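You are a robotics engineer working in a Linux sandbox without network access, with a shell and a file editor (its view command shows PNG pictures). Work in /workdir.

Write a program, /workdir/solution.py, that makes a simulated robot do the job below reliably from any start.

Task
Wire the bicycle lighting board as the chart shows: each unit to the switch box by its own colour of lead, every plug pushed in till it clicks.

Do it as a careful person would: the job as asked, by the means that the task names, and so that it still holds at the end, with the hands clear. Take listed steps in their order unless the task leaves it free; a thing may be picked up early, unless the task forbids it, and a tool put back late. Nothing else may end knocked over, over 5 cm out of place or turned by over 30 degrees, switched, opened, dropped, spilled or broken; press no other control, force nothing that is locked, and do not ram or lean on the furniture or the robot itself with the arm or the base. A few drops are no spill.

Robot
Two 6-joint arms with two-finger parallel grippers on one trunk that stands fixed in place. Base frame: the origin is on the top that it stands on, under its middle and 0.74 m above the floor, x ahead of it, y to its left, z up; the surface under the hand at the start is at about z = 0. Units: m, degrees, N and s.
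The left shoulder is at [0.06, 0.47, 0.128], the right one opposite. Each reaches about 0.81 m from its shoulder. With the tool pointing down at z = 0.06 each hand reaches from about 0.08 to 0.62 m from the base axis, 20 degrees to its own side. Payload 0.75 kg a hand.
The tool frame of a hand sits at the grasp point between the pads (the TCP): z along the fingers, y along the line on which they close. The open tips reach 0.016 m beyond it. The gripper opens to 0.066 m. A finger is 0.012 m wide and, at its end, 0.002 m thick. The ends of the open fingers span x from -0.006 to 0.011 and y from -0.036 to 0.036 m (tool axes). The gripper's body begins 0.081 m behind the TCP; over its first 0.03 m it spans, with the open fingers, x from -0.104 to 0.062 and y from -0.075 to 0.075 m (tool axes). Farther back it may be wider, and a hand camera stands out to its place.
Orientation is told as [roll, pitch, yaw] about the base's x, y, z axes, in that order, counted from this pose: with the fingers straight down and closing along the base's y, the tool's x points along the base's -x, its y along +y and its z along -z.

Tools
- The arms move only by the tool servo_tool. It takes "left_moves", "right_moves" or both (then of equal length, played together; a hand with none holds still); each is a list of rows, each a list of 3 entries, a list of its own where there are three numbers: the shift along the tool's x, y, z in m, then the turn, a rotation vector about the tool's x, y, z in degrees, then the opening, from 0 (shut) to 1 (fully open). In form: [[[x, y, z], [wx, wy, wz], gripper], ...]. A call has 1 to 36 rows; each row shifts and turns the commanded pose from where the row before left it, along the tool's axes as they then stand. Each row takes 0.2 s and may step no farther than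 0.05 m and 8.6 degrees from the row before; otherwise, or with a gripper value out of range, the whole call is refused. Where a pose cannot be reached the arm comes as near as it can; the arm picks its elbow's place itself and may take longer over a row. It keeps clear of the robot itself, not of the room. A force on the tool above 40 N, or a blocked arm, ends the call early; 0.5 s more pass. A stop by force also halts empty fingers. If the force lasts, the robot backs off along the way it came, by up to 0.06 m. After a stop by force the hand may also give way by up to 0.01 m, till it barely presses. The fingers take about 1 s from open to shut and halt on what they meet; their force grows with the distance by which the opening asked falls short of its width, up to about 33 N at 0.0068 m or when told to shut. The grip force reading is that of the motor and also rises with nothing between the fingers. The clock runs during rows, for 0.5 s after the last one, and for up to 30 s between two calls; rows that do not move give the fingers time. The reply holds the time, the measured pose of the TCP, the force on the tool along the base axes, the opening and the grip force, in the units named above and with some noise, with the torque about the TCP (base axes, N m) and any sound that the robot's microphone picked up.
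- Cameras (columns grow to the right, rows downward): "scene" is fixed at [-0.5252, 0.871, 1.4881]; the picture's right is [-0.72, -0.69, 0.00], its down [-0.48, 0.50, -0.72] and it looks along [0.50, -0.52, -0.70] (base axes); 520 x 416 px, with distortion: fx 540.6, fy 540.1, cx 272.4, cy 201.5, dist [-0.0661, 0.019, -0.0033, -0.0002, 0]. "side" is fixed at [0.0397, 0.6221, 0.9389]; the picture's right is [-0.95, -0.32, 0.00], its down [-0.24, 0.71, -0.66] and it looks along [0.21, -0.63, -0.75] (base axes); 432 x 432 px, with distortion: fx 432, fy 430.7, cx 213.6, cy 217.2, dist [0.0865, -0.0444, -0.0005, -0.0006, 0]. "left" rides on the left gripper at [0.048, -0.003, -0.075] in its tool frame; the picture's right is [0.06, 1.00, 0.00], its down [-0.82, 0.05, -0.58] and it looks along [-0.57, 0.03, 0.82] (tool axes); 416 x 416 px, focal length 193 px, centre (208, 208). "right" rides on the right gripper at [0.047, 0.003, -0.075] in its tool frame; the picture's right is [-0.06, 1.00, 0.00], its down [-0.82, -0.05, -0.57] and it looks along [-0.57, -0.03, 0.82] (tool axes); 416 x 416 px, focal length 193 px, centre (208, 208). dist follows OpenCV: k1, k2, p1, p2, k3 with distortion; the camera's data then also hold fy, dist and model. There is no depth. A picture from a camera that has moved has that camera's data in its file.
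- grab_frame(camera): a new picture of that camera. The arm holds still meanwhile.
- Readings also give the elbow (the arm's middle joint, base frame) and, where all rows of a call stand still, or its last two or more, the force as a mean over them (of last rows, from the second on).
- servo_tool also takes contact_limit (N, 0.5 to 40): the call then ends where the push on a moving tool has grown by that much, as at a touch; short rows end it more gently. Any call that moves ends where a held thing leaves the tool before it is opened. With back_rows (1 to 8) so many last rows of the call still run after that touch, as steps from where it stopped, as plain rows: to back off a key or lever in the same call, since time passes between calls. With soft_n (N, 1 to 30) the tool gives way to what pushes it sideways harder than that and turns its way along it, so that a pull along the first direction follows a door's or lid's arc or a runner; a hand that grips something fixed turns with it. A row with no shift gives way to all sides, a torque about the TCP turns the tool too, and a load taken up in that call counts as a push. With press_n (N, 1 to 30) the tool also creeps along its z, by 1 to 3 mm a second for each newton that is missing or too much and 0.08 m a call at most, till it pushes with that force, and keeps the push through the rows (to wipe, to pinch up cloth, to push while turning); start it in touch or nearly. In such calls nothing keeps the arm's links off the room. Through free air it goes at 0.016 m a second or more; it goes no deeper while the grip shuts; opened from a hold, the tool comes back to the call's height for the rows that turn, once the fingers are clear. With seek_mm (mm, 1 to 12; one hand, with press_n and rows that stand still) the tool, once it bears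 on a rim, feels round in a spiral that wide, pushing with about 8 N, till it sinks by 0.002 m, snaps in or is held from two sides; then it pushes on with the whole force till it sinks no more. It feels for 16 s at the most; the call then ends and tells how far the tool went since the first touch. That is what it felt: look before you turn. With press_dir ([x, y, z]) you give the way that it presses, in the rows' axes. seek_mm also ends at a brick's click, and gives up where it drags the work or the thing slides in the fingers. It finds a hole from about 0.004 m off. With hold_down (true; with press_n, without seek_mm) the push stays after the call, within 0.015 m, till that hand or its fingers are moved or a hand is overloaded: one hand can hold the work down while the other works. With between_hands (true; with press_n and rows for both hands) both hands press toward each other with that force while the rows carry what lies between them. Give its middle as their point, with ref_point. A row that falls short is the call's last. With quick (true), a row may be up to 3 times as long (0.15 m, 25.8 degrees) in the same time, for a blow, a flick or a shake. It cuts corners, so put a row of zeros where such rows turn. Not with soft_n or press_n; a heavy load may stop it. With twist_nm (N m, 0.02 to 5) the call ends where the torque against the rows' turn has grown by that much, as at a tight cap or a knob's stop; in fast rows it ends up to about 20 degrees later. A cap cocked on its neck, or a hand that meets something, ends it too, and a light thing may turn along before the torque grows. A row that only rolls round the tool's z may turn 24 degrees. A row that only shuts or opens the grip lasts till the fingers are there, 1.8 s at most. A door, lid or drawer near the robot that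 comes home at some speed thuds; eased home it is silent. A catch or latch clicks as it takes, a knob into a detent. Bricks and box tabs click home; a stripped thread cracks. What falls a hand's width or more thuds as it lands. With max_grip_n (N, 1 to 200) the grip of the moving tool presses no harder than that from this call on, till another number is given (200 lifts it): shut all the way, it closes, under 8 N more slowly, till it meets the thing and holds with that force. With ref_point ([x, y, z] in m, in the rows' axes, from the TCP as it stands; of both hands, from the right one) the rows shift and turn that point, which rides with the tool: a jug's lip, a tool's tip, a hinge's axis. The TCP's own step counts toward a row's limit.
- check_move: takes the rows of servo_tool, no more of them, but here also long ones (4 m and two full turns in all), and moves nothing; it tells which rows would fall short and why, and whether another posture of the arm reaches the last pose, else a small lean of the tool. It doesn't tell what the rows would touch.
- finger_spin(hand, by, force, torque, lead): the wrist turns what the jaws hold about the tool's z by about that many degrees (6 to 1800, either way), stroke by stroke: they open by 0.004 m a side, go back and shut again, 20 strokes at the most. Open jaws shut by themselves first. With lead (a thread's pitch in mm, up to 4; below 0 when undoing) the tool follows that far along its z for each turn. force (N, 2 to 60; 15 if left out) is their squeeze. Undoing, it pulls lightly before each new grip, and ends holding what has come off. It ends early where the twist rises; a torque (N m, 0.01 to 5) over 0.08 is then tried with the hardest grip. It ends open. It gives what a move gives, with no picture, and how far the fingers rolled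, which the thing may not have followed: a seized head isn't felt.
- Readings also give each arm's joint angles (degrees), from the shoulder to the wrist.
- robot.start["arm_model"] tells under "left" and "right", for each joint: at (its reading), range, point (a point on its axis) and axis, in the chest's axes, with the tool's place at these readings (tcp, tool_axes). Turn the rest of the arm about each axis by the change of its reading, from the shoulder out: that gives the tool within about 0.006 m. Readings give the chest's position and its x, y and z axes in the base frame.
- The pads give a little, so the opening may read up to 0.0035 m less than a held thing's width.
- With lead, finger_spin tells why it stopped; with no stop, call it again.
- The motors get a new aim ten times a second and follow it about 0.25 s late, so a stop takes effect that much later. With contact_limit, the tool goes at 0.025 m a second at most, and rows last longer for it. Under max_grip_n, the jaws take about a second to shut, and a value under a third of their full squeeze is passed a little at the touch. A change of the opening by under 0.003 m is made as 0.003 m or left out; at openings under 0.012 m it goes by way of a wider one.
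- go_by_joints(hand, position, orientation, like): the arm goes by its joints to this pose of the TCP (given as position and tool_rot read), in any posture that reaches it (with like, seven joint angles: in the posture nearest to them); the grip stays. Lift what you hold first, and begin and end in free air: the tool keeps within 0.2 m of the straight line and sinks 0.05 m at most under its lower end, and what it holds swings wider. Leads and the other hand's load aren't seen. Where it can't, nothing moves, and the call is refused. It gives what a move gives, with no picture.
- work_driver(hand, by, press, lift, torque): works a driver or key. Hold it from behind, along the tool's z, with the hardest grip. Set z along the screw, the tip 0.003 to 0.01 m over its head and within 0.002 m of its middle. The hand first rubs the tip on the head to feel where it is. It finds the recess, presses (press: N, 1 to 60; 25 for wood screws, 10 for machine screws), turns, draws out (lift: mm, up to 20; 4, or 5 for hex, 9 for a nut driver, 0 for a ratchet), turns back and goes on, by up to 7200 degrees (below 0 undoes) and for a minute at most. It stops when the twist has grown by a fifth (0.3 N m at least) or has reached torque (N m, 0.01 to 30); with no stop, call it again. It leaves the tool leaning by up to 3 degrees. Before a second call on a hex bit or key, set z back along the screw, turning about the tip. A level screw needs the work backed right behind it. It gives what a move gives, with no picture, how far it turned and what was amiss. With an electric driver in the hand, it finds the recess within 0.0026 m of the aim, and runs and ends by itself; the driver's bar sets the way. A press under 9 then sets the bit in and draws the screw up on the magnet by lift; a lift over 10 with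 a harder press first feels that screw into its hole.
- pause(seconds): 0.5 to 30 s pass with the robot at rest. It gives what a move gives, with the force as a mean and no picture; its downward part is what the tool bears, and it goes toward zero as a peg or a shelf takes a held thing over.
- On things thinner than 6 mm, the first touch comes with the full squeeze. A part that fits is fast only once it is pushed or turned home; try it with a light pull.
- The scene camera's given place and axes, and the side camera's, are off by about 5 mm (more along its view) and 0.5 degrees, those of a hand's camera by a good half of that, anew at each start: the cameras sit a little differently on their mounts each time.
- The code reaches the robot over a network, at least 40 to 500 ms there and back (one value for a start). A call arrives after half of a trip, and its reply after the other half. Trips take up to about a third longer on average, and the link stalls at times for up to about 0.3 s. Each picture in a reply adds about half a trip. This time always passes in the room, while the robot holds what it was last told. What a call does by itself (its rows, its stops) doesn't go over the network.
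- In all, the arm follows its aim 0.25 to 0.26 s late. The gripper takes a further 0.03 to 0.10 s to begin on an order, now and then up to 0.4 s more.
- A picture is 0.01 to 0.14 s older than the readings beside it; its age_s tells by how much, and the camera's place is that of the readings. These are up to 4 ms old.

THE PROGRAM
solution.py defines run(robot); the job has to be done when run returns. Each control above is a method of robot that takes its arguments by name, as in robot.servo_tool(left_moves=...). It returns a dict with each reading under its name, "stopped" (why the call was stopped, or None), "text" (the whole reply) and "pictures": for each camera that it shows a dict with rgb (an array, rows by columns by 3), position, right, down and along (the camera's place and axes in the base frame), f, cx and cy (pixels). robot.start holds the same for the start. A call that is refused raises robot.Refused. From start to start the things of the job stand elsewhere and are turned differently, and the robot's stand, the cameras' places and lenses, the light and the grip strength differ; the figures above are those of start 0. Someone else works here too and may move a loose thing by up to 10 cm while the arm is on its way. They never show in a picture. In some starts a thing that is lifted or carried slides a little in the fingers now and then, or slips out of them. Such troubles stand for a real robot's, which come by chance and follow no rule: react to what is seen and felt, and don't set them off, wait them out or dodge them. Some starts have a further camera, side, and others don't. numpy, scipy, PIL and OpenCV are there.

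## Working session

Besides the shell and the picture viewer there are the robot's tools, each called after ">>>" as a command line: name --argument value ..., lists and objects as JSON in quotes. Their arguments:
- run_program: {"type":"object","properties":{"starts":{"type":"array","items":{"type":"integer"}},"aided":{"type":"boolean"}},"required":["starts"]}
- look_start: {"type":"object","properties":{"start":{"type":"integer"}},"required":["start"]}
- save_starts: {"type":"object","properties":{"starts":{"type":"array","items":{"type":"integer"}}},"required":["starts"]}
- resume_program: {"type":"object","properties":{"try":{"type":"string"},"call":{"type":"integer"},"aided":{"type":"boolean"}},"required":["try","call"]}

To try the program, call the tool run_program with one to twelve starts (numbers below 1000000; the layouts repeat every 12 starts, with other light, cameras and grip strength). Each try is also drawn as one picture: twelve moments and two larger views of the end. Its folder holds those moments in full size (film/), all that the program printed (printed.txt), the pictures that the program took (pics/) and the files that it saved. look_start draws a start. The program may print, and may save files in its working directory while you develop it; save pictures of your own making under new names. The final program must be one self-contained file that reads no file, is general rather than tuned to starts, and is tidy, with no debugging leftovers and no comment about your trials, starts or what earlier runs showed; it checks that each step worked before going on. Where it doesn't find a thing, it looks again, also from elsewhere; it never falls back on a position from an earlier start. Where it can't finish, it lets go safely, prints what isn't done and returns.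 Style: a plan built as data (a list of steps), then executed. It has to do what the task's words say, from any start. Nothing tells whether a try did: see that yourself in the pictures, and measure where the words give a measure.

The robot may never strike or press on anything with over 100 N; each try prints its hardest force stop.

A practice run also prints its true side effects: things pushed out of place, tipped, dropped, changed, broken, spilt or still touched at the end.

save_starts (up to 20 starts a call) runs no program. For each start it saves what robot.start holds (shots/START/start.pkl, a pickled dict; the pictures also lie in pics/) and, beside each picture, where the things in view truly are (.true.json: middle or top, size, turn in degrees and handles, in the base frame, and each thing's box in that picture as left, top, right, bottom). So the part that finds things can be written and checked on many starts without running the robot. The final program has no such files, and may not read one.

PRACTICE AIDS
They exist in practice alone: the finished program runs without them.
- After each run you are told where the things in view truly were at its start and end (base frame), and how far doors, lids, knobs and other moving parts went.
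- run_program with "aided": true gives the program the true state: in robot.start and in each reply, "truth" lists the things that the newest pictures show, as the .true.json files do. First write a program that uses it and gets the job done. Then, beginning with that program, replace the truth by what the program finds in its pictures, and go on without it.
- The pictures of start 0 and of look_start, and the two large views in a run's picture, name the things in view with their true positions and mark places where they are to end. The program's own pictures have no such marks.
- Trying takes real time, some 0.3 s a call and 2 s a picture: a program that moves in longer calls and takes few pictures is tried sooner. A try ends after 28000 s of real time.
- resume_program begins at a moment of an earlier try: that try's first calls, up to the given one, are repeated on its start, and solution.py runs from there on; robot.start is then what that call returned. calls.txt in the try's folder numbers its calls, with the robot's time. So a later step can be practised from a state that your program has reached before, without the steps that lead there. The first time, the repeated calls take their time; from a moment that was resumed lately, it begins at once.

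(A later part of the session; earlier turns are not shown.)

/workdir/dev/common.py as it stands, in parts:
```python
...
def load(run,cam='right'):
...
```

```bash
cd /workdir && ls && ls dev runs && cat dev/p1_geom.py
```

```text
dev
pics
runs
shots
solution.py
start0
dev:
a.png
ba.py
ba_004_start1.pkl
ba_004_start2.pkl
ba_004_start7.pkl
base.py
cal_004_start1.pkl
cal_004_start2.pkl
cal_004_start7.pkl
common.py
fit.py
fric.py
kba.py
kba_004_start1.pkl
kba_004_start2.pkl
kba_004_start7.pkl
lib.py
m_left.png
m_right.png
m_scene.png
mont.py
ortho_004_start1.png
ortho_004_start2.png
ortho_004_start7.png
p1_geom.py
p2_board.py
p3_plugs.py
sfm.py
t0.py
t1.py
t2.py
t3.py
t4.py
tr_004_start1.pkl
tr_004_start2.pkl
tr_004_start7.pkl

runs:
002_start1
003_start7
004_start1
004_start2
004_start7
005_start1
007_start2
007_start7
import cv2
import numpy as np
from scipy.spatial.transform import Rotation

# Board frame: origin on the table under the middle socket, x into the face, y to the left, z up.
SOCKETS = {"DYNAMO": 0.215, "BATTERY": 0.140, "DYN": 0.072, "BATT": 0.036, "HEAD": 0.0, "TAIL": -0.036,
           "HORN": -0.072, "HEADLAMP": -0.145, "TAIL LAMP": -0.220, "HORN UNIT": -0.290}
SOCKET_Z, RING_R, HOLE_R = 0.043, 0.0085, 0.0033
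PANEL_Y, PANEL_Z = 0.095, (0.0062, 0.0822)
FACE_Y, FACE_TOP = (-0.329, 0.259), 0.087

DOWN = np.diag([-1.0, 1.0, -1.0])
JOINTS = [0, 1, 3, 4, 5, 6]


def turn(vector):
    return cv2.Rodrigues(np.asarray(vector, float))[0]


def turn_of(matrix):
    return Rotation.from_matrix(matrix).as_rotvec()


def orthonormal(matrix):
    u, _, v = np.linalg.svd(matrix)
    return u @ v


def heading(yaw):
    return np.array([np.cos(yaw), np.sin(yaw), 0.0])


def wrap(angle):
    return (angle + np.pi) % (2 * np.pi) - np.pi


def attitude(yaw, tilt, roll=0.0):
    """Tool axes that face along yaw, the fingers tilted forward from straight down, rolled about the facing."""
    return turn([0, 0, yaw]) @ turn([roll, 0, 0]) @ turn([0, -tilt, 0]) @ DOWN


class Chain:
    """Kinematics of one arm in the base frame."""

    def __init__(self, start, hand):
        model, chest = start["arm_model"][hand], np.array(start["chest position"])
        self.zero = np.radians(model["at"])[JOINTS]
        self.limits = np.radians(model["range"])[JOINTS]
        self.points = np.array(model["point"])[JOINTS] + chest
        self.axes = np.array(model["axis"])[JOINTS]
        self.axes /= np.linalg.norm(self.axes, axis=1, keepdims=True)
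        self.tcp = np.array(model["tcp"]) + chest
        self.tool = orthonormal(np.array(model["tool_axes"]).T)

    def links(self, q):
        rot, shift, axes, points = np.eye(3), np.zeros(3), [], []
        for axis, point, angle in zip(self.axes, self.points, q - self.zero):
            axes.append(rot @ axis)
            points.append(rot @ point + shift)
            step = turn(axis * angle)
            shift = shift + rot @ (point - step @ point)
            rot = rot @ step
        return rot @ self.tcp + shift, rot @ self.tool, np.array(axes), np.array(points)

    def forward(self, q):
        return self.links(q)[:2]

    def inverse(self, position, rot, q):
        """Joint angles near q for this pose, or None."""
        for _ in range(40):
            p, r, axes, points = self.links(q)
            error = np.r_[position - p, 0.2 * turn_of(rot @ r.T)]
            if np.abs(error).max() < 1e-6:
                return q
            jac = np.r_[np.cross(axes, p - points).T, 0.2 * axes.T]
            step = np.linalg.solve(jac.T @ jac + 1e-6 * np.eye(6), jac.T @ error)
            q = q + step * min(1.0, 0.4 / np.abs(step).max())
        return None


class Camera:
    """A pinhole camera with its picture; rot holds its right, down and viewing axes as columns."""

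    def __init__(self, rgb, position, rot, focal, centre):
        self.rgb, self.position, self.rot, self.focal, self.centre = rgb, position, rot, focal, centre

    def moved(self, position, rot):
        return Camera(self.rgb, position, rot, self.focal, self.centre)

    def project(self, points):
        local = (points - self.position) @ self.rot
        depth = local[..., 2:]
        return np.where(depth > 0.01, local[..., :2] / np.maximum(depth, 0.01) * self.focal + self.centre, -1e4)

    def ray(self, pixels):
        flat = (np.asarray(pixels, float) - self.centre) / self.focal
        return np.concatenate([flat, np.ones_like(flat[..., :1])], -1) @ self.rot.T

    def on_plane(self, pixels, axis, level):
        ray = self.ray(pixels)
        return self.position + ray * ((level - self.position[axis]) / ray[..., axis:axis + 1])

    def sees(self, points, margin=2):
        pixels = self.project(points)
        return ((pixels >= margin) & (pixels <= self.rgb.shape[0] - 1 - margin)).all(-1)

    def sample(self, image, points):
        return sample(image, self.project(points))

    def pixel_size(self, point):
        return ((point - self.position) @ self.rot[:, 2]) / self.focal


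def sample(image, pixels):
    """Bilinear values of an image at an array of pixels."""
    grid = pixels.reshape(-1, pixels.shape[-2], 2).astype(np.float32)
    values = cv2.remap(image, grid[..., 0], grid[..., 1], cv2.INTER_LINEAR, borderMode=cv2.BORDER_REPLICATE)
    return values.reshape(pixels.shape[:-1] + image.shape[2:])


def peak(scores):
    """Best value of a score map and its place (row, column) to a fraction of a cell."""
    at = np.array(np.unravel_index(scores.argmax(), scores.shape))
    place = at.astype(float)
    for axis, step in enumerate(np.eye(scores.ndim, dtype=int)):
        if 0 < at[axis] < scores.shape[axis] - 1:
            low, mid, high = (scores[tuple(at + k * step)] for k in (-1, 0, 1))
            place[axis] += 0.5 * (low - high) / min(low - 2 * mid + high, -1e-9)
    return float(scores.max()), place
```

```bash
cd /workdir && cat dev/p2_board.py
```

```text
def face_grid(ys, zs):
    y, z = np.meshgrid(ys, zs)
    return np.stack([np.zeros_like(y), y, z], -1)


def face_shade(points):
    """How bright the board's face is painted at these points."""
    y, z = points[..., 1], points[..., 2]
    shade = np.where((abs(y) < PANEL_Y) & (z > PANEL_Z[0]) & (z < PANEL_Z[1]), 0.28, 1.0)
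    off = np.hypot(abs(y[..., None] - np.array(list(SOCKETS.values()))).min(-1), z - SOCKET_Z)
    return np.where(off < HOLE_R, 0.18, np.where(off < RING_R, 0.72, shade)).astype(np.float32)


def grey_of(camera):
    return camera.rgb.astype(np.float32).mean(-1)


def search_face(camera):
    """Looks for the row of sockets in a picture: the match, and the face's origin and yaw in the camera's frame of reference."""
    cell, grey = 0.002, np.log(grey_of(camera) + 10)

    def detail(image):
        return cv2.GaussianBlur(image, (0, 0), 0.8) - cv2.GaussianBlur(image, (0, 0), 4.0)

    ys, zs = np.arange(-0.17, 0.1701, cell), np.arange(0.030, 0.0561, cell)
    model = detail(np.log(face_shade(face_grid(ys, np.arange(0.0, 0.087, cell)))))[15:15 + len(zs)]
    wide = face_grid(np.arange(-0.42, 0.42, cell), np.arange(-0.02, 0.106, cell))
    best = (-1.0, None, None)
    for yaw in np.radians(np.arange(-20, 21, 2)):
        rot = turn([0, 0, yaw])
        for ahead in np.arange(0.12, 0.42, 0.008):
            origin = np.r_[camera.position[:2], 0.0] + ahead * heading(yaw)
            score, at = peak(cv2.matchTemplate(detail(camera.sample(grey, wide @ rot.T + origin)), model, cv2.TM_CCOEFF_NORMED))
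            if score > best[0]:
                shift = wide[0, 0] + [0, at[1] * cell - ys[0], at[0] * cell - zs[0]]
                best = (score, origin + rot @ shift, yaw)
    return best


def find_ring(camera, grey, y, reach, least=0.8):
    """Pixel of the socket near y on the face, or None."""
    cell, half, centre = 0.0005, 24, np.array([0.0, y, SOCKET_Z])
    blur = camera.pixel_size(centre) / cell
    view = centre - camera.position
    slant = view[0] / np.linalg.norm(view)
    if not 0 < blur < 4.5 or slant < 0.4 or not camera.sees(centre, 8):
        return None
    span = int(reach / cell)
    steps = np.arange(-half - span, half + span + 1) * cell
    grid = face_grid(y + steps, SOCKET_Z + steps)
    model = cv2.GaussianBlur(face_shade(grid), (0, 0), 0.8 * blur, sigmaY=0.8 * blur / slant ** 0.5)
    scores = cv2.matchTemplate(camera.sample(grey, grid), model[span:-span, span:-span], cv2.TM_CCOEFF_NORMED)
    score, at = peak(scores)
    if score < least or min(at) < 1 or max(at) > 2 * span - 1:
        return None
    return camera.project(centre + [0, (at[1] - span) * cell, (at[0] - span) * cell])


def find_panel_edge(camera, grey, point, outward):
    """Pixel where the dark panel's edge crosses the line through point, or None."""
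    size = camera.pixel_size(point)
    if not 0 < size < 0.0016 or not camera.sees(point, 8):
        return None
    across = np.arange(-0.0045, 0.00451, 0.00025)
    along = np.cross([1.0, 0, 0], outward)
    grid = point + across[:, None] * outward + np.linspace(-0.003, 0.003, 5)[:, None, None] * along
    strips = camera.sample(grey, grid)
    profile = strips.mean(0)
    dark, light = profile[:5].mean(), profile[-8:].max()
    if not 2.2 * dark < light < 6 * dark or strips.std(0).max() > 0.1 * (light - dark):
        return None
    rise = np.flatnonzero(profile > (dark + light) / 2)[0]
    if not 6 < rise < len(across) - 6:
        return None
    at = np.interp((dark + light) / 2, profile[rise - 1:rise + 1], across[rise - 1:rise + 1])
    return camera.project(point + at * outward)


def board_marks(camera, reach, edges):
    """Marks of the face in a picture, as rows of: point on the face, pixel, weighted direction in which it counts."""
    grey, marks = grey_of(camera), []
    for y in SOCKETS.values():
        pixel = find_ring(camera, grey, y, reach)
        if pixel is not None:
            marks += [[0, y, SOCKET_Z, *pixel, 1, 0], [0, y, SOCKET_Z, *pixel, 0, 1]]
    spots = [([0, y, z], [0, 0, side]) for z, side in zip(PANEL_Z, (-1, 1)) for y in (-0.08, -0.055, 0.055, 0.08)]
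    for point, outward in (np.array(spot, float) for spot in spots if edges):
        pixel = find_panel_edge(camera, grey, point, outward)
        if pixel is not None:
            du, dv = camera.project(point + [0, 0.005, 0]) - camera.project(point)
            marks.append([*point, *pixel, *(0.6 * np.array([-dv, du]) / np.hypot(du, dv))])
    return np.array(marks).reshape(-1, 7)


class Calibration:
    """Joint offsets, camera mount and board pose that best explain all pictures of the board from one hand."""

    SPREAD = np.r_[np.radians([0.001, 0.7, 0.7, 3, 3, 2]), [0.003, 0.003, 0.004], np.radians([0.35] * 3), 0.1, 0.1, 0.0007, 0.3]

    def __init__(self, chain):
        self.chain, self.shots = chain, []
        self.values, self.prior = np.zeros(16), np.zeros(16)

    def place_board(self, origin, yaw):
        self.values[12:] = self.prior[12:] = origin[0], origin[1], 0.0, yaw

    def to_board(self, position, rot, values=None):
        values = self.values if values is None else values
        back = turn([0, 0, -values[15]])
        return back @ (position - values[12:15]), back @ rot

    def to_base(self, position, rot):
        forth = turn([0, 0, self.values[15]])
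        return forth @ position + self.values[12:15], forth @ rot

    def tool(self, q):
        return self.to_board(*self.chain.forward(q + self.values[:6]))

    def joints(self, position, rot, near):
        q = self.chain.inverse(*self.to_base(position, rot), near + self.values[:6])
        return None if q is None else q - self.values[:6]

    def camera(self, q, mounted, values=None):
        """The true camera in the board frame, from joint readings and the camera as it is given in the tool frame."""
        values = self.values if values is None else values
        position, rot = self.chain.forward(q + values[:6])
        axes = rot @ mounted.rot
        position = position + rot @ mounted.position + axes @ values[6:9]
        return mounted.moved(*self.to_board(position, axes @ turn(values[9:12]), values))

    def misses(self, values):
        return np.concatenate([((self.camera(q, mounted, values).project(marks[:, :3]) - marks[:, 3:5]) * marks[:, 5:]).sum(1)
                               for q, mounted, marks in self.shots])

    def fit(self, tolerances):
        """Robust least squares; returns the median miss in pixels."""
        for tolerance in tolerances:
            miss = self.misses(self.values)
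            weight = 1 / (0.3 * np.sqrt(1 + (miss / tolerance) ** 2))
            jac = np.stack([self.misses(self.values + 1e-6 * unit) - miss for unit in np.eye(16)], 1) * 1e6 * weight[:, None]
            self.normal = jac.T @ jac + np.diag(self.SPREAD ** -2)
            self.values -= np.linalg.solve(self.normal, jac.T @ (miss * weight) + (self.values - self.prior) / self.SPREAD ** 2)
        return np.median(abs(self.misses(self.values)))
```

```bash
cd /workdir && cat dev/p3_plugs.py && cat dev/lib.py && cat solution.py
```

```text
# Colours relative to the table top beside them, with the range of shading in which each is met.
TINTS = {"black": ((0.37, 0.33, 0.31), 0.2, 1.25), "red": ((1.42, 0.45, 0.38), 0.55, 1.15),
         "yellow": ((1.84, 1.30, 0.37), 0.55, 1.15), "blue": ((0.39, 0.51, 0.79), 0.55, 1.25),
         "white": ((1.95, 1.60, 1.36), 0.72, 1.25), "table": ((1.0, 1.0, 1.0), 0.66, 1.12)}
BARREL_R, BARREL_HALF, PLUG_HALF = 0.006, 0.013, 0.023
TIP_ROW = 155


def table_colour(camera, rgb):
    """The colour that the bare table would have at each pixel."""
    rows, columns = np.mgrid[:rgb.shape[0], :rgb.shape[1]]
    pixels = np.stack([columns, rows], -1)[:TIP_ROW:3, ::3].reshape(-1, 2)
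    points = camera.on_plane(pixels, 2, 0.0)
    bare = (camera.ray(pixels)[:, 2] < 0) & (abs(points[:, 0] + 0.185) < 0.175) & (abs(points[:, 1] + 0.03) < 0.33)
    pixels = pixels[bare] if bare.sum() > 200 else pixels

    def terms(u, v):
        u, v = u / 208.0 - 1, v / 208.0 - 0.4
        return np.stack([np.ones_like(u), u, v, u * u, u * v, v * v], -1)

    values, basis = np.log(rgb[pixels[:, 1], pixels[:, 0]] + 1), terms(*pixels.T)
    fitted = np.median(values, 0)
    for tolerance in (0.2, 0.12, 0.08, 0.06):
        weight = 1 / (1 + (np.linalg.norm(values - fitted, axis=1, keepdims=True) / tolerance) ** 2) ** 2
        factors = np.linalg.solve(basis.T @ (basis * weight) + np.diag([0, 1, 1, 3, 3, 3]), basis.T @ (values * weight))
        fitted = basis @ factors
    return np.exp(np.clip(terms(columns, rows) @ factors, fitted.min(0), fitted.max(0))).astype(np.float32)


def colour_maps(camera):
    """For each lead colour and the table, how surely each pixel shows it (0.5 on its outline)."""
    rgb = cv2.GaussianBlur(camera.rgb.astype(np.float32), (0, 0), 0.6)
    ratio, gaps = rgb / table_colour(camera, rgb), []
    for tint, darkest, brightest in TINTS.values():
        tint = np.array(tint, np.float32)
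        shade = np.clip(ratio @ tint / (tint @ tint), darkest, brightest)
        gaps.append(np.linalg.norm(ratio - shade[..., None] * tint, axis=-1) + 0.01)
    rivals = [np.min(gaps[:k] + gaps[k + 1:], 0) for k in range(len(gaps))]
    return {name: rival / (rival + gap) for name, gap, rival in zip(TINTS, gaps, rivals)}


def axis_of(poses):
    """Unit vectors toward the pin; a plug's pose is the barrel's middle (x, y, z), its yaw and its rise."""
    yaw, rise = poses[..., 3], poses[..., 4]
    return np.stack([np.cos(yaw) * np.cos(rise), np.sin(yaw) * np.cos(rise), np.sin(rise)], -1)


def outline_samples():
    """Rows of: place along the plug, across it and up its rim, the outward way along and across, and weight."""
    rows = []
    for side in (-1, 1):
        rows += [(s, side * BARREL_R, 0, 0, side, 1.0) for s in np.linspace(-0.011, 0.011, 6)]
        rows += [(s, side * r, 0, 0, side, 0.7) for s, r in ((-0.0175, 0.0034), (-0.0205, 0.0029))]
        rows += [(BARREL_HALF, side * w, np.sqrt(BARREL_R ** 2 - w ** 2), 1, 0, 1.6) for w in (0.0012, 0.003, 0.0043)]
        rows.append((-BARREL_HALF, side * 0.005, -0.0033, -1, 0.5 * side, 1.0))
    return np.array(rows)


OUTLINE = outline_samples()


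def plug_fit(camera, sure, poses, samples=OUTLINE):
    """How well plugs at these poses fill their outlines in a colour map and stay within them; 1 is perfect."""
    centre, axis = poses[:, None, :3], axis_of(poses)[:, None]
    along, across, up, out_along, out_across, weight = samples.T[:, :, None]
    view = centre + along * axis - camera.position
    distance = np.linalg.norm(view, axis=-1, keepdims=True)
    side = np.cross(axis, view / distance)
    sine = np.maximum(np.linalg.norm(side, axis=-1, keepdims=True), 0.2)
    side /= sine
    rim = np.cross(axis, side) * np.sign((view * axis).sum(-1, keepdims=True))
    edge = centre + along * axis + across * side + up * rim
    outward = (out_along * axis / sine + out_across * side) * np.clip(distance / camera.focal, 0.0006, 0.0014)
    inside = np.mean([camera.sample(sure, edge - k * outward) for k in (0.5, 1.2, 2.0)], 0)
    outside = np.mean([camera.sample(sure, edge + k * outward) for k in (0.5, 1.2, 2.0)], 0)
    return (inside - outside) @ weight[:, 0] / weight.sum()


def climb(score, start, spread, rounds=7, count=150):
    """Maximises a batched score by sampling ever closer round the best guesses."""
    random, best, spread = np.random.default_rng(0), np.array(start, float), np.array(spread, float)
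    for _ in range(rounds):
        tries = best + random.normal(size=(count, len(best))) * spread
        tries[0] = best
        elite = tries[np.argsort(-score(tries))[:count // 10]]
        best, spread = elite.mean(0), 0.25 * spread + 0.9 * elite.std(0)
    return best, float(score(best[None])[0])


def lying_plugs(camera, sure, least=0.35):
    """Poses and scores of the plugs of one colour that lie on the table in front of the board."""
    cell = 0.002
    x, y = np.meshgrid(np.arange(-0.40, -0.004, cell), np.arange(-0.42, 0.40, cell), indexing="ij")
    points = np.stack([x, y, np.full_like(x, BARREL_R)], -1)
    shown = camera.sees(points, 4) & (camera.project(points)[..., 1] < TIP_ROW)
    blobs = cv2.GaussianBlur((camera.sample(sure, points) > 0.5) * shown.astype(np.float32), (0, 0), 0.004 / cell)
    found = []
    for _ in range(8):
        at = np.unravel_index(blobs.argmax(), blobs.shape)
        if blobs[at] < 0.55:
            break
        blobs[np.hypot(x - x[at], y - y[at]) < 0.018] = 0
        starts = np.array([[*(points[at] + s * heading(yaw)), yaw, 0] for yaw in np.radians(np.arange(0, 360, 10))
                           for s in (-0.006, -0.003, 0, 0.003, 0.006)])
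        first = starts[plug_fit(camera, sure, starts).argmax()]
        pose, score = max((climb(lambda p: plug_fit(camera, sure, p), first + [0, 0, 0, flip, 0], [0.002, 0.002, 0, 0.1, 0])
                           for flip in (0, np.pi)), key=lambda fit: fit[1])
        ends = pose[:3] + np.outer([-PLUG_HALF, PLUG_HALF - 0.005], axis_of(pose))
        if score > least and camera.sees(ends).all() and all(np.linalg.norm(pose[:2] - other[:2]) > 0.009 for other, _ in found):
            pose[3] = wrap(pose[3])
            found.append((pose, score))
    return found
import glob,pickle,sys,time,os
_d=os.path.dirname(os.path.abspath(__file__))
for _f in sorted(glob.glob(_d+'/p[0-9]*_*.py')): exec(compile(open(_f).read(),_f,'exec'))
np.set_printoptions(precision=4,suppress=True,linewidth=170)
def rpy(r): return Rotation.from_euler('xyz',r,degrees=True).as_matrix()@DOWN
def load_old(run,hand='right'):
    L=pickle.load(open(f'runs/{run}/log.pkl','rb')); st=L[0][1]; last=st; out=[]; ch=Chain(st,hand)
    for e in L[1:]:
        if 'right_position' in e[2]: last=e[2]
        if e[0]=='grab_frame' and e[1]['camera']==hand:
            p=e[2]['pictures'][hand]; q=ch.inverse(np.array(last[hand+'_position']),rpy(last[hand+'_tool_rot']),np.radians(last[hand+'_joint angles'])[JOINTS])
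            t,R=ch.forward(q); Rc=orthonormal(np.stack([p['right'],p['down'],p['along']],1))
            out.append((q,Camera(p['rgb'],R.T@(p['position']-t),R.T@Rc,p['f'],np.array([p['cx'],p['cy']])-0.5)))
    return st,ch,out
import cv2
import numpy as np
from scipy.spatial.transform import Rotation

# Board frame: origin on the table under the middle socket, x into the face, y to the left, z up.
SOCKETS = {"DYNAMO": 0.215, "BATTERY": 0.140, "DYN": 0.072, "BATT": 0.036, "HEAD": 0.0, "TAIL": -0.036,
           "HORN": -0.072, "HEADLAMP": -0.145, "TAIL LAMP": -0.220, "HORN UNIT": -0.290}
SOCKET_Z, RING_R, HOLE_R = 0.043, 0.0085, 0.0033
PANEL_Y, PANEL_Z = 0.095, (0.0062, 0.0822)
FACE_Y, FACE_TOP = (-0.329, 0.259), 0.087

DOWN = np.diag([-1.0, 1.0, -1.0])
JOINTS = [0, 1, 3, 4, 5, 6]


def turn(vector):
    return cv2.Rodrigues(np.asarray(vector, float))[0]


def turn_of(matrix):
    return Rotation.from_matrix(matrix).as_rotvec()


def orthonormal(matrix):
    u, _, v = np.linalg.svd(matrix)
    return u @ v


def heading(yaw):
    return np.array([np.cos(yaw), np.sin(yaw), 0.0])


def wrap(angle):
    return (angle + np.pi) % (2 * np.pi) - np.pi


def attitude(yaw, tilt, roll=0.0):
    """Tool axes that face along yaw, the fingers tilted forward from straight down, rolled about the facing."""
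    return turn([0, 0, yaw]) @ turn([roll, 0, 0]) @ turn([0, -tilt, 0]) @ DOWN


class Chain:
    """Kinematics of one arm in the base frame."""

    def __init__(self, start, hand):
        model, chest = start["arm_model"][hand], np.array(start["chest position"])
        self.zero = np.radians(model["at"])[JOINTS]
        self.limits = np.radians(model["range"])[JOINTS]
        self.points = np.array(model["point"])[JOINTS] + chest
        self.axes = np.array(model["axis"])[JOINTS]
        self.axes /= np.linalg.norm(self.axes, axis=1, keepdims=True)
        self.tcp = np.array(model["tcp"]) + chest
        self.tool = orthonormal(np.array(model["tool_axes"]).T)

    def links(self, q):
        rot, shift, axes, points = np.eye(3), np.zeros(3), [], []
        for axis, point, angle in zip(self.axes, self.points, q - self.zero):
            axes.append(rot @ axis)
            points.append(rot @ point + shift)
            step = turn(axis * angle)
            shift = shift + rot @ (point - step @ point)
            rot = rot @ step
        return rot @ self.tcp + shift, rot @ self.tool, np.array(axes), np.array(points)

    def forward(self, q):
        return self.links(q)[:2]

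    def inverse(self, position, rot, q):
        """Joint angles near q for this pose, or None."""
        for _ in range(40):
            p, r, axes, points = self.links(q)
            error = np.r_[position - p, 0.2 * turn_of(rot @ r.T)]
            if np.abs(error).max() < 1e-6:
                return q
            jac = np.r_[np.cross(axes, p - points).T, 0.2 * axes.T]
            step = np.linalg.solve(jac.T @ jac + 1e-6 * np.eye(6), jac.T @ error)
            q = q + step * min(1.0, 0.4 / np.abs(step).max())
        return None


class Camera:
    """A pinhole camera with its picture; rot holds its right, down and viewing axes as columns."""

    def __init__(self, rgb, position, rot, focal, centre):
        self.rgb, self.position, self.rot, self.focal, self.centre = rgb, position, rot, focal, centre

    def moved(self, position, rot):
        return Camera(self.rgb, position, rot, self.focal, self.centre)

    def project(self, points):
        local = (points - self.position) @ self.rot
        depth = local[..., 2:]
        return np.where(depth > 0.01, local[..., :2] / np.maximum(depth, 0.01) * self.focal + self.centre, -1e4)

    def ray(self, pixels):
        flat = (np.asarray(pixels, float) - self.centre) / self.focal
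        return np.concatenate([flat, np.ones_like(flat[..., :1])], -1) @ self.rot.T

    def on_plane(self, pixels, axis, level):
        ray = self.ray(pixels)
        return self.position + ray * ((level - self.position[axis]) / ray[..., axis:axis + 1])

    def sees(self, points, margin=2):
        pixels = self.project(points)
        return ((pixels >= margin) & (pixels <= self.rgb.shape[0] - 1 - margin)).all(-1)

    def sample(self, image, points):
        return sample(image, self.project(points))

    def pixel_size(self, point):
        return ((point - self.position) @ self.rot[:, 2]) / self.focal


def sample(image, pixels):
    """Bilinear values of an image at an array of pixels."""
    grid = pixels.reshape(-1, pixels.shape[-2], 2).astype(np.float32)
    values = cv2.remap(image, grid[..., 0], grid[..., 1], cv2.INTER_LINEAR, borderMode=cv2.BORDER_REPLICATE)
    return values.reshape(pixels.shape[:-1] + image.shape[2:])


def peak(scores):
    """Best value of a score map and its place (row, column) to a fraction of a cell."""
    at = np.array(np.unravel_index(scores.argmax(), scores.shape))
    place = at.astype(float)
    for axis, step in enumerate(np.eye(scores.ndim, dtype=int)):
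        if 0 < at[axis] < scores.shape[axis] - 1:
            low, mid, high = (scores[tuple(at + k * step)] for k in (-1, 0, 1))
            place[axis] += 0.5 * (low - high) / min(low - 2 * mid + high, -1e-9)
    return float(scores.max()), place
import pickle
np.set_printoptions(precision=4,suppress=True,linewidth=170)
def rpy(r): return Rotation.from_euler('xyz',r,degrees=True).as_matrix()@DOWN
def run(robot):
    out=[]
    for h,sg in (('right',1),('left',-1)):
        ch=Chain(robot.start,h)
        def meas(r): return ch.inverse(np.array(r[h+'_position']),rpy(r[h+'_tool_rot']),np.radians(r[h+'_joint angles'])[JOINTS])
        q=meas(robot.start); qc=q.copy()
        def to(qn,hold=0,**k):
            nonlocal qc
            p0,Ra=ch.forward(qc); p1,Rb=ch.forward(qn); rv=turn_of(Ra.T@Rb)
            n=int(max(1,np.ceil(np.linalg.norm(p1-p0)/0.025),np.ceil(np.degrees(np.linalg.norm(rv))/6)))
            rows=[[((Ra@turn(rv*i/n)).T@(p1-p0)/n).tolist(),(np.degrees(rv)/n).tolist(),1] for i in range(n)]+[[[0,0,0],[0,0,0],1]]*hold
            r=robot.servo_tool(**{h+'_moves':rows},**k); qc=qn; out.append((h,qc.copy(),meas(r),r)); return r
        for p in ([0.3,-0.45,0.1],[0.38,-0.3,0.1],[0.2,-0.2,0.06],[0.38,-0.15,0.1],[0.36,-0.03,0.1]):
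            if h=='left' and p[1]<-0.25: continue
            q0=ch.inverse(np.array(p)*[1,sg,1],attitude(0,np.radians(15)),qc); to(q0)
            for d in (1,-1):
                to(q0-d*np.radians(2)); 
                for k in range(4): to(q0-d*np.radians(2)+d*np.radians(1)*(k+1))
                for k in range(3): to(qc+d*np.radians(0.15))
                to(qc,hold=4)
            to(q0)
        to(ch.inverse(np.array([0.3,-0.4*sg,0.25]),attitude(0,np.radians(15)),qc))
    h='right'; ch=Chain(robot.start,h)
    r=robot.go_by_joints(hand='right',position=[0.2,-0.22,0.05],orientation=[0,-15,0]); print(r['text'])
    qc=ch.inverse(np.array([0.2,-0.22,0.05]),rpy([0,-15,0]),meas(r))
    def show(n,r): print(n,r['right_position'],r['right_tool_rot'],r['right_wrist_force'],r['stopped'],'cmd',ch.forward(qc)[0],r['time_s'])
    show('zero',to(qc))
    r=to(ch.inverse(np.array([0.2,-0.22,-0.01]),rpy([0,-15,0]),qc),contact_limit=5); show('touch',r); print(r['text'])
    show('zero',to(qc,hold=3))
    show('up',to(ch.inverse(np.array([0.2,-0.22,0.03]),rpy([0,-15,0]),qc),hold=2))
    pickle.dump(out,open('log.pkl','wb'))
```

```bash
cd /workdir && cat > dev/f1.py <<'E'
exec(open('dev/lib.py').read())
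for run in ('007_start2','007_start7'):
    L=pickle.load(open(f'runs/{run}/log.pkl','rb'))
    print(run,len(L))
    for i,(h,qc,qm,r) in enumerate(L[:60] if run=='007_start2' else []):
        print(i,h,np.round(np.degrees(qc-qm),2),np.round(np.degrees(qm-L[i-1][2]),2),r['right_wrist_force'])
E
python3 dev/f1.py
```

```text
007_start2 166
0 right [ 0.23 -0.04  0.08 -0.3  -0.22  0.23] [-64.71 -20.77   8.46  16.81  -0.58 -75.3 ] [5.2, -0.6, 0.8]
1 right [-0.07 -0.18 -0.82 -0.18  0.23 -0.01] [-1.7  -1.85 -1.1  -2.12 -2.45 -1.77] [0.4, 0.7, -3.6]
2 right [0.51 0.44 0.16 0.25 0.43 0.34] [0.42 0.38 0.02 0.57 0.79 0.65] [1.0, -0.2, 1.0]
3 right [0.47 0.31 0.32 0.13 0.26 0.29] [1.04 1.13 0.84 1.12 1.18 1.05] [1.4, -0.4, 1.9]
4 right [0.51 0.18 0.32 0.1  0.28 0.38] [0.96 1.13 1.   1.03 0.98 0.91] [1.9, -0.3, 1.1]
5 right [ 0.63  0.62  0.08 -0.09  0.11  0.51] [0.88 0.56 1.24 1.19 1.17 0.87] [1.0, -0.4, 0.6]
6 right [ 0.52  0.77 -0.03  0.06  0.23  0.39] [0.26 0.01 0.26 0.   0.03 0.27] [0.8, -1.3, 3.4]
7 right [ 0.44  0.79  0.06 -0.07  0.21  0.48] [0.23 0.13 0.06 0.29 0.17 0.06] [1.1, 0.0, 2.0]
8 right [ 0.06  0.52  0.13  0.33  0.33 -0.06] [ 0.53  0.42  0.07 -0.25  0.03  0.69] [0.7, -0.5, 2.1]
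9 right [-0.05  0.5   0.07  0.45  0.29 -0.25] [ 0.11  0.02  0.06 -0.12  0.03  0.19] [-0.4, -0.4, 1.7]
10 right [-0.05  0.09 -0.44  0.19 -0.07 -0.37] [-0.45 -0.04  0.06 -0.19 -0.09 -0.33] [0.8, 0.7, -1.9]
11 right [-0.06 -0.31 -0.53 -0.28 -0.15 -0.08] [-0.99 -0.61 -0.91 -0.53 -0.92 -1.29] [-0.3, 0.3, -3.4]
12 right [-0.09 -0.44 -0.44 -0.19 -0.2  -0.18] [-0.97 -0.86 -1.08 -1.09 -0.95 -0.9 ] [0.7, -1.4, -3.2]
13 right [ 0.08 -0.54 -0.42 -0.43 -0.17  0.27] [-1.17 -0.9  -1.02 -0.76 -1.03 -1.44] [0.8, 0.5, -2.8]
14 right [-0.07 -0.24 -0.64  0.15 -0.12 -0.12] [-0.85 -1.31 -0.78 -1.58 -1.05 -0.61] [0.0, -1.3, -2.2]
15 right [ 0.   -0.19 -0.61  0.05  0.16 -0.02] [-0.22 -0.2  -0.18 -0.06 -0.43 -0.25] [2.2, -0.3, -1.4]
16 right [-0.05 -0.34 -0.41  0.09 -0.04 -0.11] [-0.09  0.   -0.35 -0.19  0.05 -0.06] [-0.2, 0.7, -3.5]
17 right [ 0.07 -0.35 -0.54 -0.06  0.17  0.08] [-0.28 -0.14 -0.02  0.   -0.36 -0.34] [2.3, -0.7, -2.6]
18 right [ 0.11 -0.31 -0.51 -0.12  0.21  0.25] [-0.04 -0.03 -0.03  0.07 -0.04 -0.18] [2.0, -0.6, -2.4]
19 right [ 0.26  0.44  0.4   0.24 -0.06  0.22] [2.3  1.7  1.54 2.09 2.72 2.49] [0.6, -0.4, 1.6]
20 right [ 0.21  0.26 -0.49  0.2  -0.13  0.14] [ 26.34  25.05 -22.56  -8.19   1.24  30.91] [-4.8, -2.2, -2.0]
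21 right [-0.17 -0.72 -0.46  0.4  -0.65 -0.41] [-1.62 -1.01 -2.03 -2.19 -1.48 -1.45] [0.4, 0.8, -3.2]
22 right [ 0.06  0.46  0.08  0.78  0.26 -0.25] [ 0.76 -0.18  0.46  0.61  0.09  0.84] [0.0, 0.6, 2.3]
23 right [ 0.19  0.3   0.28  0.73  0.08 -0.01] [0.88 1.16 0.8  1.06 1.18 0.75] [0.1, 0.8, 2.3]
24 right [ 0.19  0.44  0.08  0.67  0.22 -0.07] [1.   0.86 1.2  1.05 0.86 1.06] [0.1, -0.8, 2.2]
25 right [ 0.07  0.45  0.16  1.   -0.1  -0.22] [1.12 0.99 0.92 0.68 1.32 1.16] [-0.2, 0.6, 1.8]
26 right [ 0.19  0.52 -0.04  0.69  0.01 -0.35] [0.03 0.08 0.35 0.46 0.04 0.27] [0.4, 1.1, 2.7]
27 right [ 0.08  0.53 -0.11  0.84  0.27 -0.49] [ 0.26  0.14  0.22 -0.01 -0.11  0.3 ] [0.4, 0.3, 2.8]
28 right [ 0.1   0.5  -0.18  0.47  0.41 -0.18] [ 0.13  0.18  0.22  0.53  0.01 -0.16] [-0.3, 1.6, 2.6]
29 right [ 0.04  0.42 -0.15  0.49  0.3  -0.26] [ 0.06  0.08 -0.04 -0.02  0.11  0.08] [-1.1, -0.3, 0.7]
30 right [ 0.11 -0.1  -0.36  0.11 -0.19  0.08] [-0.52  0.08 -0.24 -0.07  0.05 -0.79] [-2.4, -1.0, -0.1]
31 right [ 0.05 -0.83 -0.77  0.2   0.08 -0.23] [-0.95 -0.27 -0.59 -1.09 -1.28 -0.69] [0.9, 0.6, -2.5]
32 right [-0.41 -1.08 -0.39  0.73 -0.28 -0.96] [-0.53 -0.76 -1.38 -1.53 -0.64 -0.27] [1.2, 1.7, -3.9]
33 right [-0.15 -1.05 -0.36  0.14 -0.28 -0.44] [-1.27 -1.02 -1.03 -0.42 -1.   -1.52] [1.5, 1.4, -3.0]
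34 right [-0.18 -0.7  -0.48  0.34 -0.38 -0.39] [-0.96 -1.36 -0.88 -1.2  -0.9  -1.05] [0.6, 0.7, -2.7]
35 right [-0.04 -0.82 -0.18  0.22 -0.31 -0.11] [-0.29 -0.03 -0.44 -0.02 -0.22 -0.43] [2.7, 2.0, -1.7]
36 right [ 0.15 -0.92 -0.07  0.07 -0.43  0.21] [-0.34 -0.04 -0.27 -0.   -0.03 -0.47] [1.4, -0.3, -4.5]
37 right [ 0.   -0.86 -0.15  0.49 -0.33 -0.45] [-0.   -0.22 -0.06 -0.57 -0.25  0.51] [3.5, 1.9, -1.8]
38 right [-0.03 -0.81 -0.15  0.57 -0.31 -0.53] [ 0.03 -0.05 -0.   -0.08 -0.03  0.08] [3.7, 2.0, -0.5]
39 right [ 0.14  0.51 -0.07  0.77  0.34 -0.19] [2.27 1.13 2.37 2.25 1.8  2.12] [0.0, 0.0, 2.4]
40 right [-0.13  0.21 -0.12  0.91 -0.24 -0.68] [39.79 -1.24 10.86 -8.41  0.33 45.81] [0.0, 0.3, 0.9]
41 right [-0.1  -1.07 -0.71  0.76 -0.39 -0.65] [-2.03 -0.72 -1.41 -1.85 -1.86 -2.03] [-0.4, 1.0, -2.9]
42 right [ 0.22 -0.3  -0.05  1.2   0.33 -0.5 ] [0.69 0.23 0.33 0.56 0.28 0.85] [-0.3, -0.1, 0.8]
43 right [ 0.14 -0.11 -0.33  1.19  0.27 -0.64] [1.08 0.81 1.28 1.01 1.06 1.15] [0.1, -1.2, 1.3]
44 right [ 0.21  0.04 -0.2   1.12  0.42 -0.27] [0.92 0.85 0.87 1.07 0.85 0.62] [0.2, 1.4, 1.1]
45 right [ 0.25 -0.11  0.14  1.11  0.2  -0.42] [0.96 1.15 0.67 1.01 1.23 1.15] [0.6, 0.4, 0.7]
46 right [ 0.21 -0.06 -0.07  0.88  0.29 -0.39] [0.19 0.1  0.36 0.38 0.06 0.12] [0.5, 0.5, 1.5]
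47 right [ 0.32  0.11 -0.29  1.02  0.38 -0.25] [ 0.04 -0.02  0.37  0.    0.06  0.01] [0.2, 0.9, 1.9]
48 right [ 0.18  0.09 -0.25  1.05  0.53 -0.75] [ 0.3   0.17  0.11  0.13 -0.    0.65] [1.0, 0.8, 1.6]
49 right [ 0.14  0.05 -0.29  1.07  0.5  -0.82] [ 0.03  0.03  0.05 -0.02  0.03  0.06] [0.9, 0.5, 1.7]
50 right [-0.03 -0.39 -0.7   0.56 -0.07 -0.65] [-0.28 -0.01 -0.05  0.06  0.13 -0.62] [-1.4, -2.5, -0.4]
51 right [ 0.13 -0.79 -0.71  0.42 -0.43 -0.28] [-1.16 -0.6  -0.99 -0.86 -0.64 -1.37] [-0.2, 1.3, -3.7]
52 right [-0.21 -0.65 -1.05  0.98 -0.24 -0.96] [-0.66 -1.14 -0.66 -1.56 -1.19 -0.31] [0.7, 0.4, -3.7]
53 right [-0.19 -0.96 -0.72  0.74 -0.45 -0.67] [-1.02 -0.69 -1.33 -0.77 -0.79 -1.29] [0.3, 1.3, -4.1]
54 right [-0.34 -0.95 -0.79  0.89 -0.39 -0.95] [-0.84 -1.01 -0.93 -1.15 -1.06 -0.72] [0.4, 1.7, -3.9]
55 right [-0.22 -0.95 -0.71  0.97 -0.03 -0.77] [-0.27 -0.15 -0.23 -0.23 -0.51 -0.32] [-0.2, 2.5, -3.0]
56 right [-0.15 -0.92 -0.74  0.88 -0.04 -0.57] [-0.22 -0.18 -0.12 -0.06 -0.15 -0.35] [0.1, 1.9, -2.8]
57 right [-0.21 -0.84 -0.87  0.74 -0.14 -0.75] [-0.09 -0.23 -0.02 -0.01 -0.05  0.03] [0.3, 1.2, -3.4]
58 right [-0.18 -0.81 -0.8   0.68 -0.12 -0.65] [-0.04 -0.03 -0.07  0.06 -0.01 -0.1 ] [0.4, 1.3, -3.8]
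59 right [-0.01 -0.08  0.09  1.17 -0.01 -0.76] [2.29 1.72 1.56 1.96 2.34 2.56] [0.6, 1.2, 1.6]
007_start7 166
```

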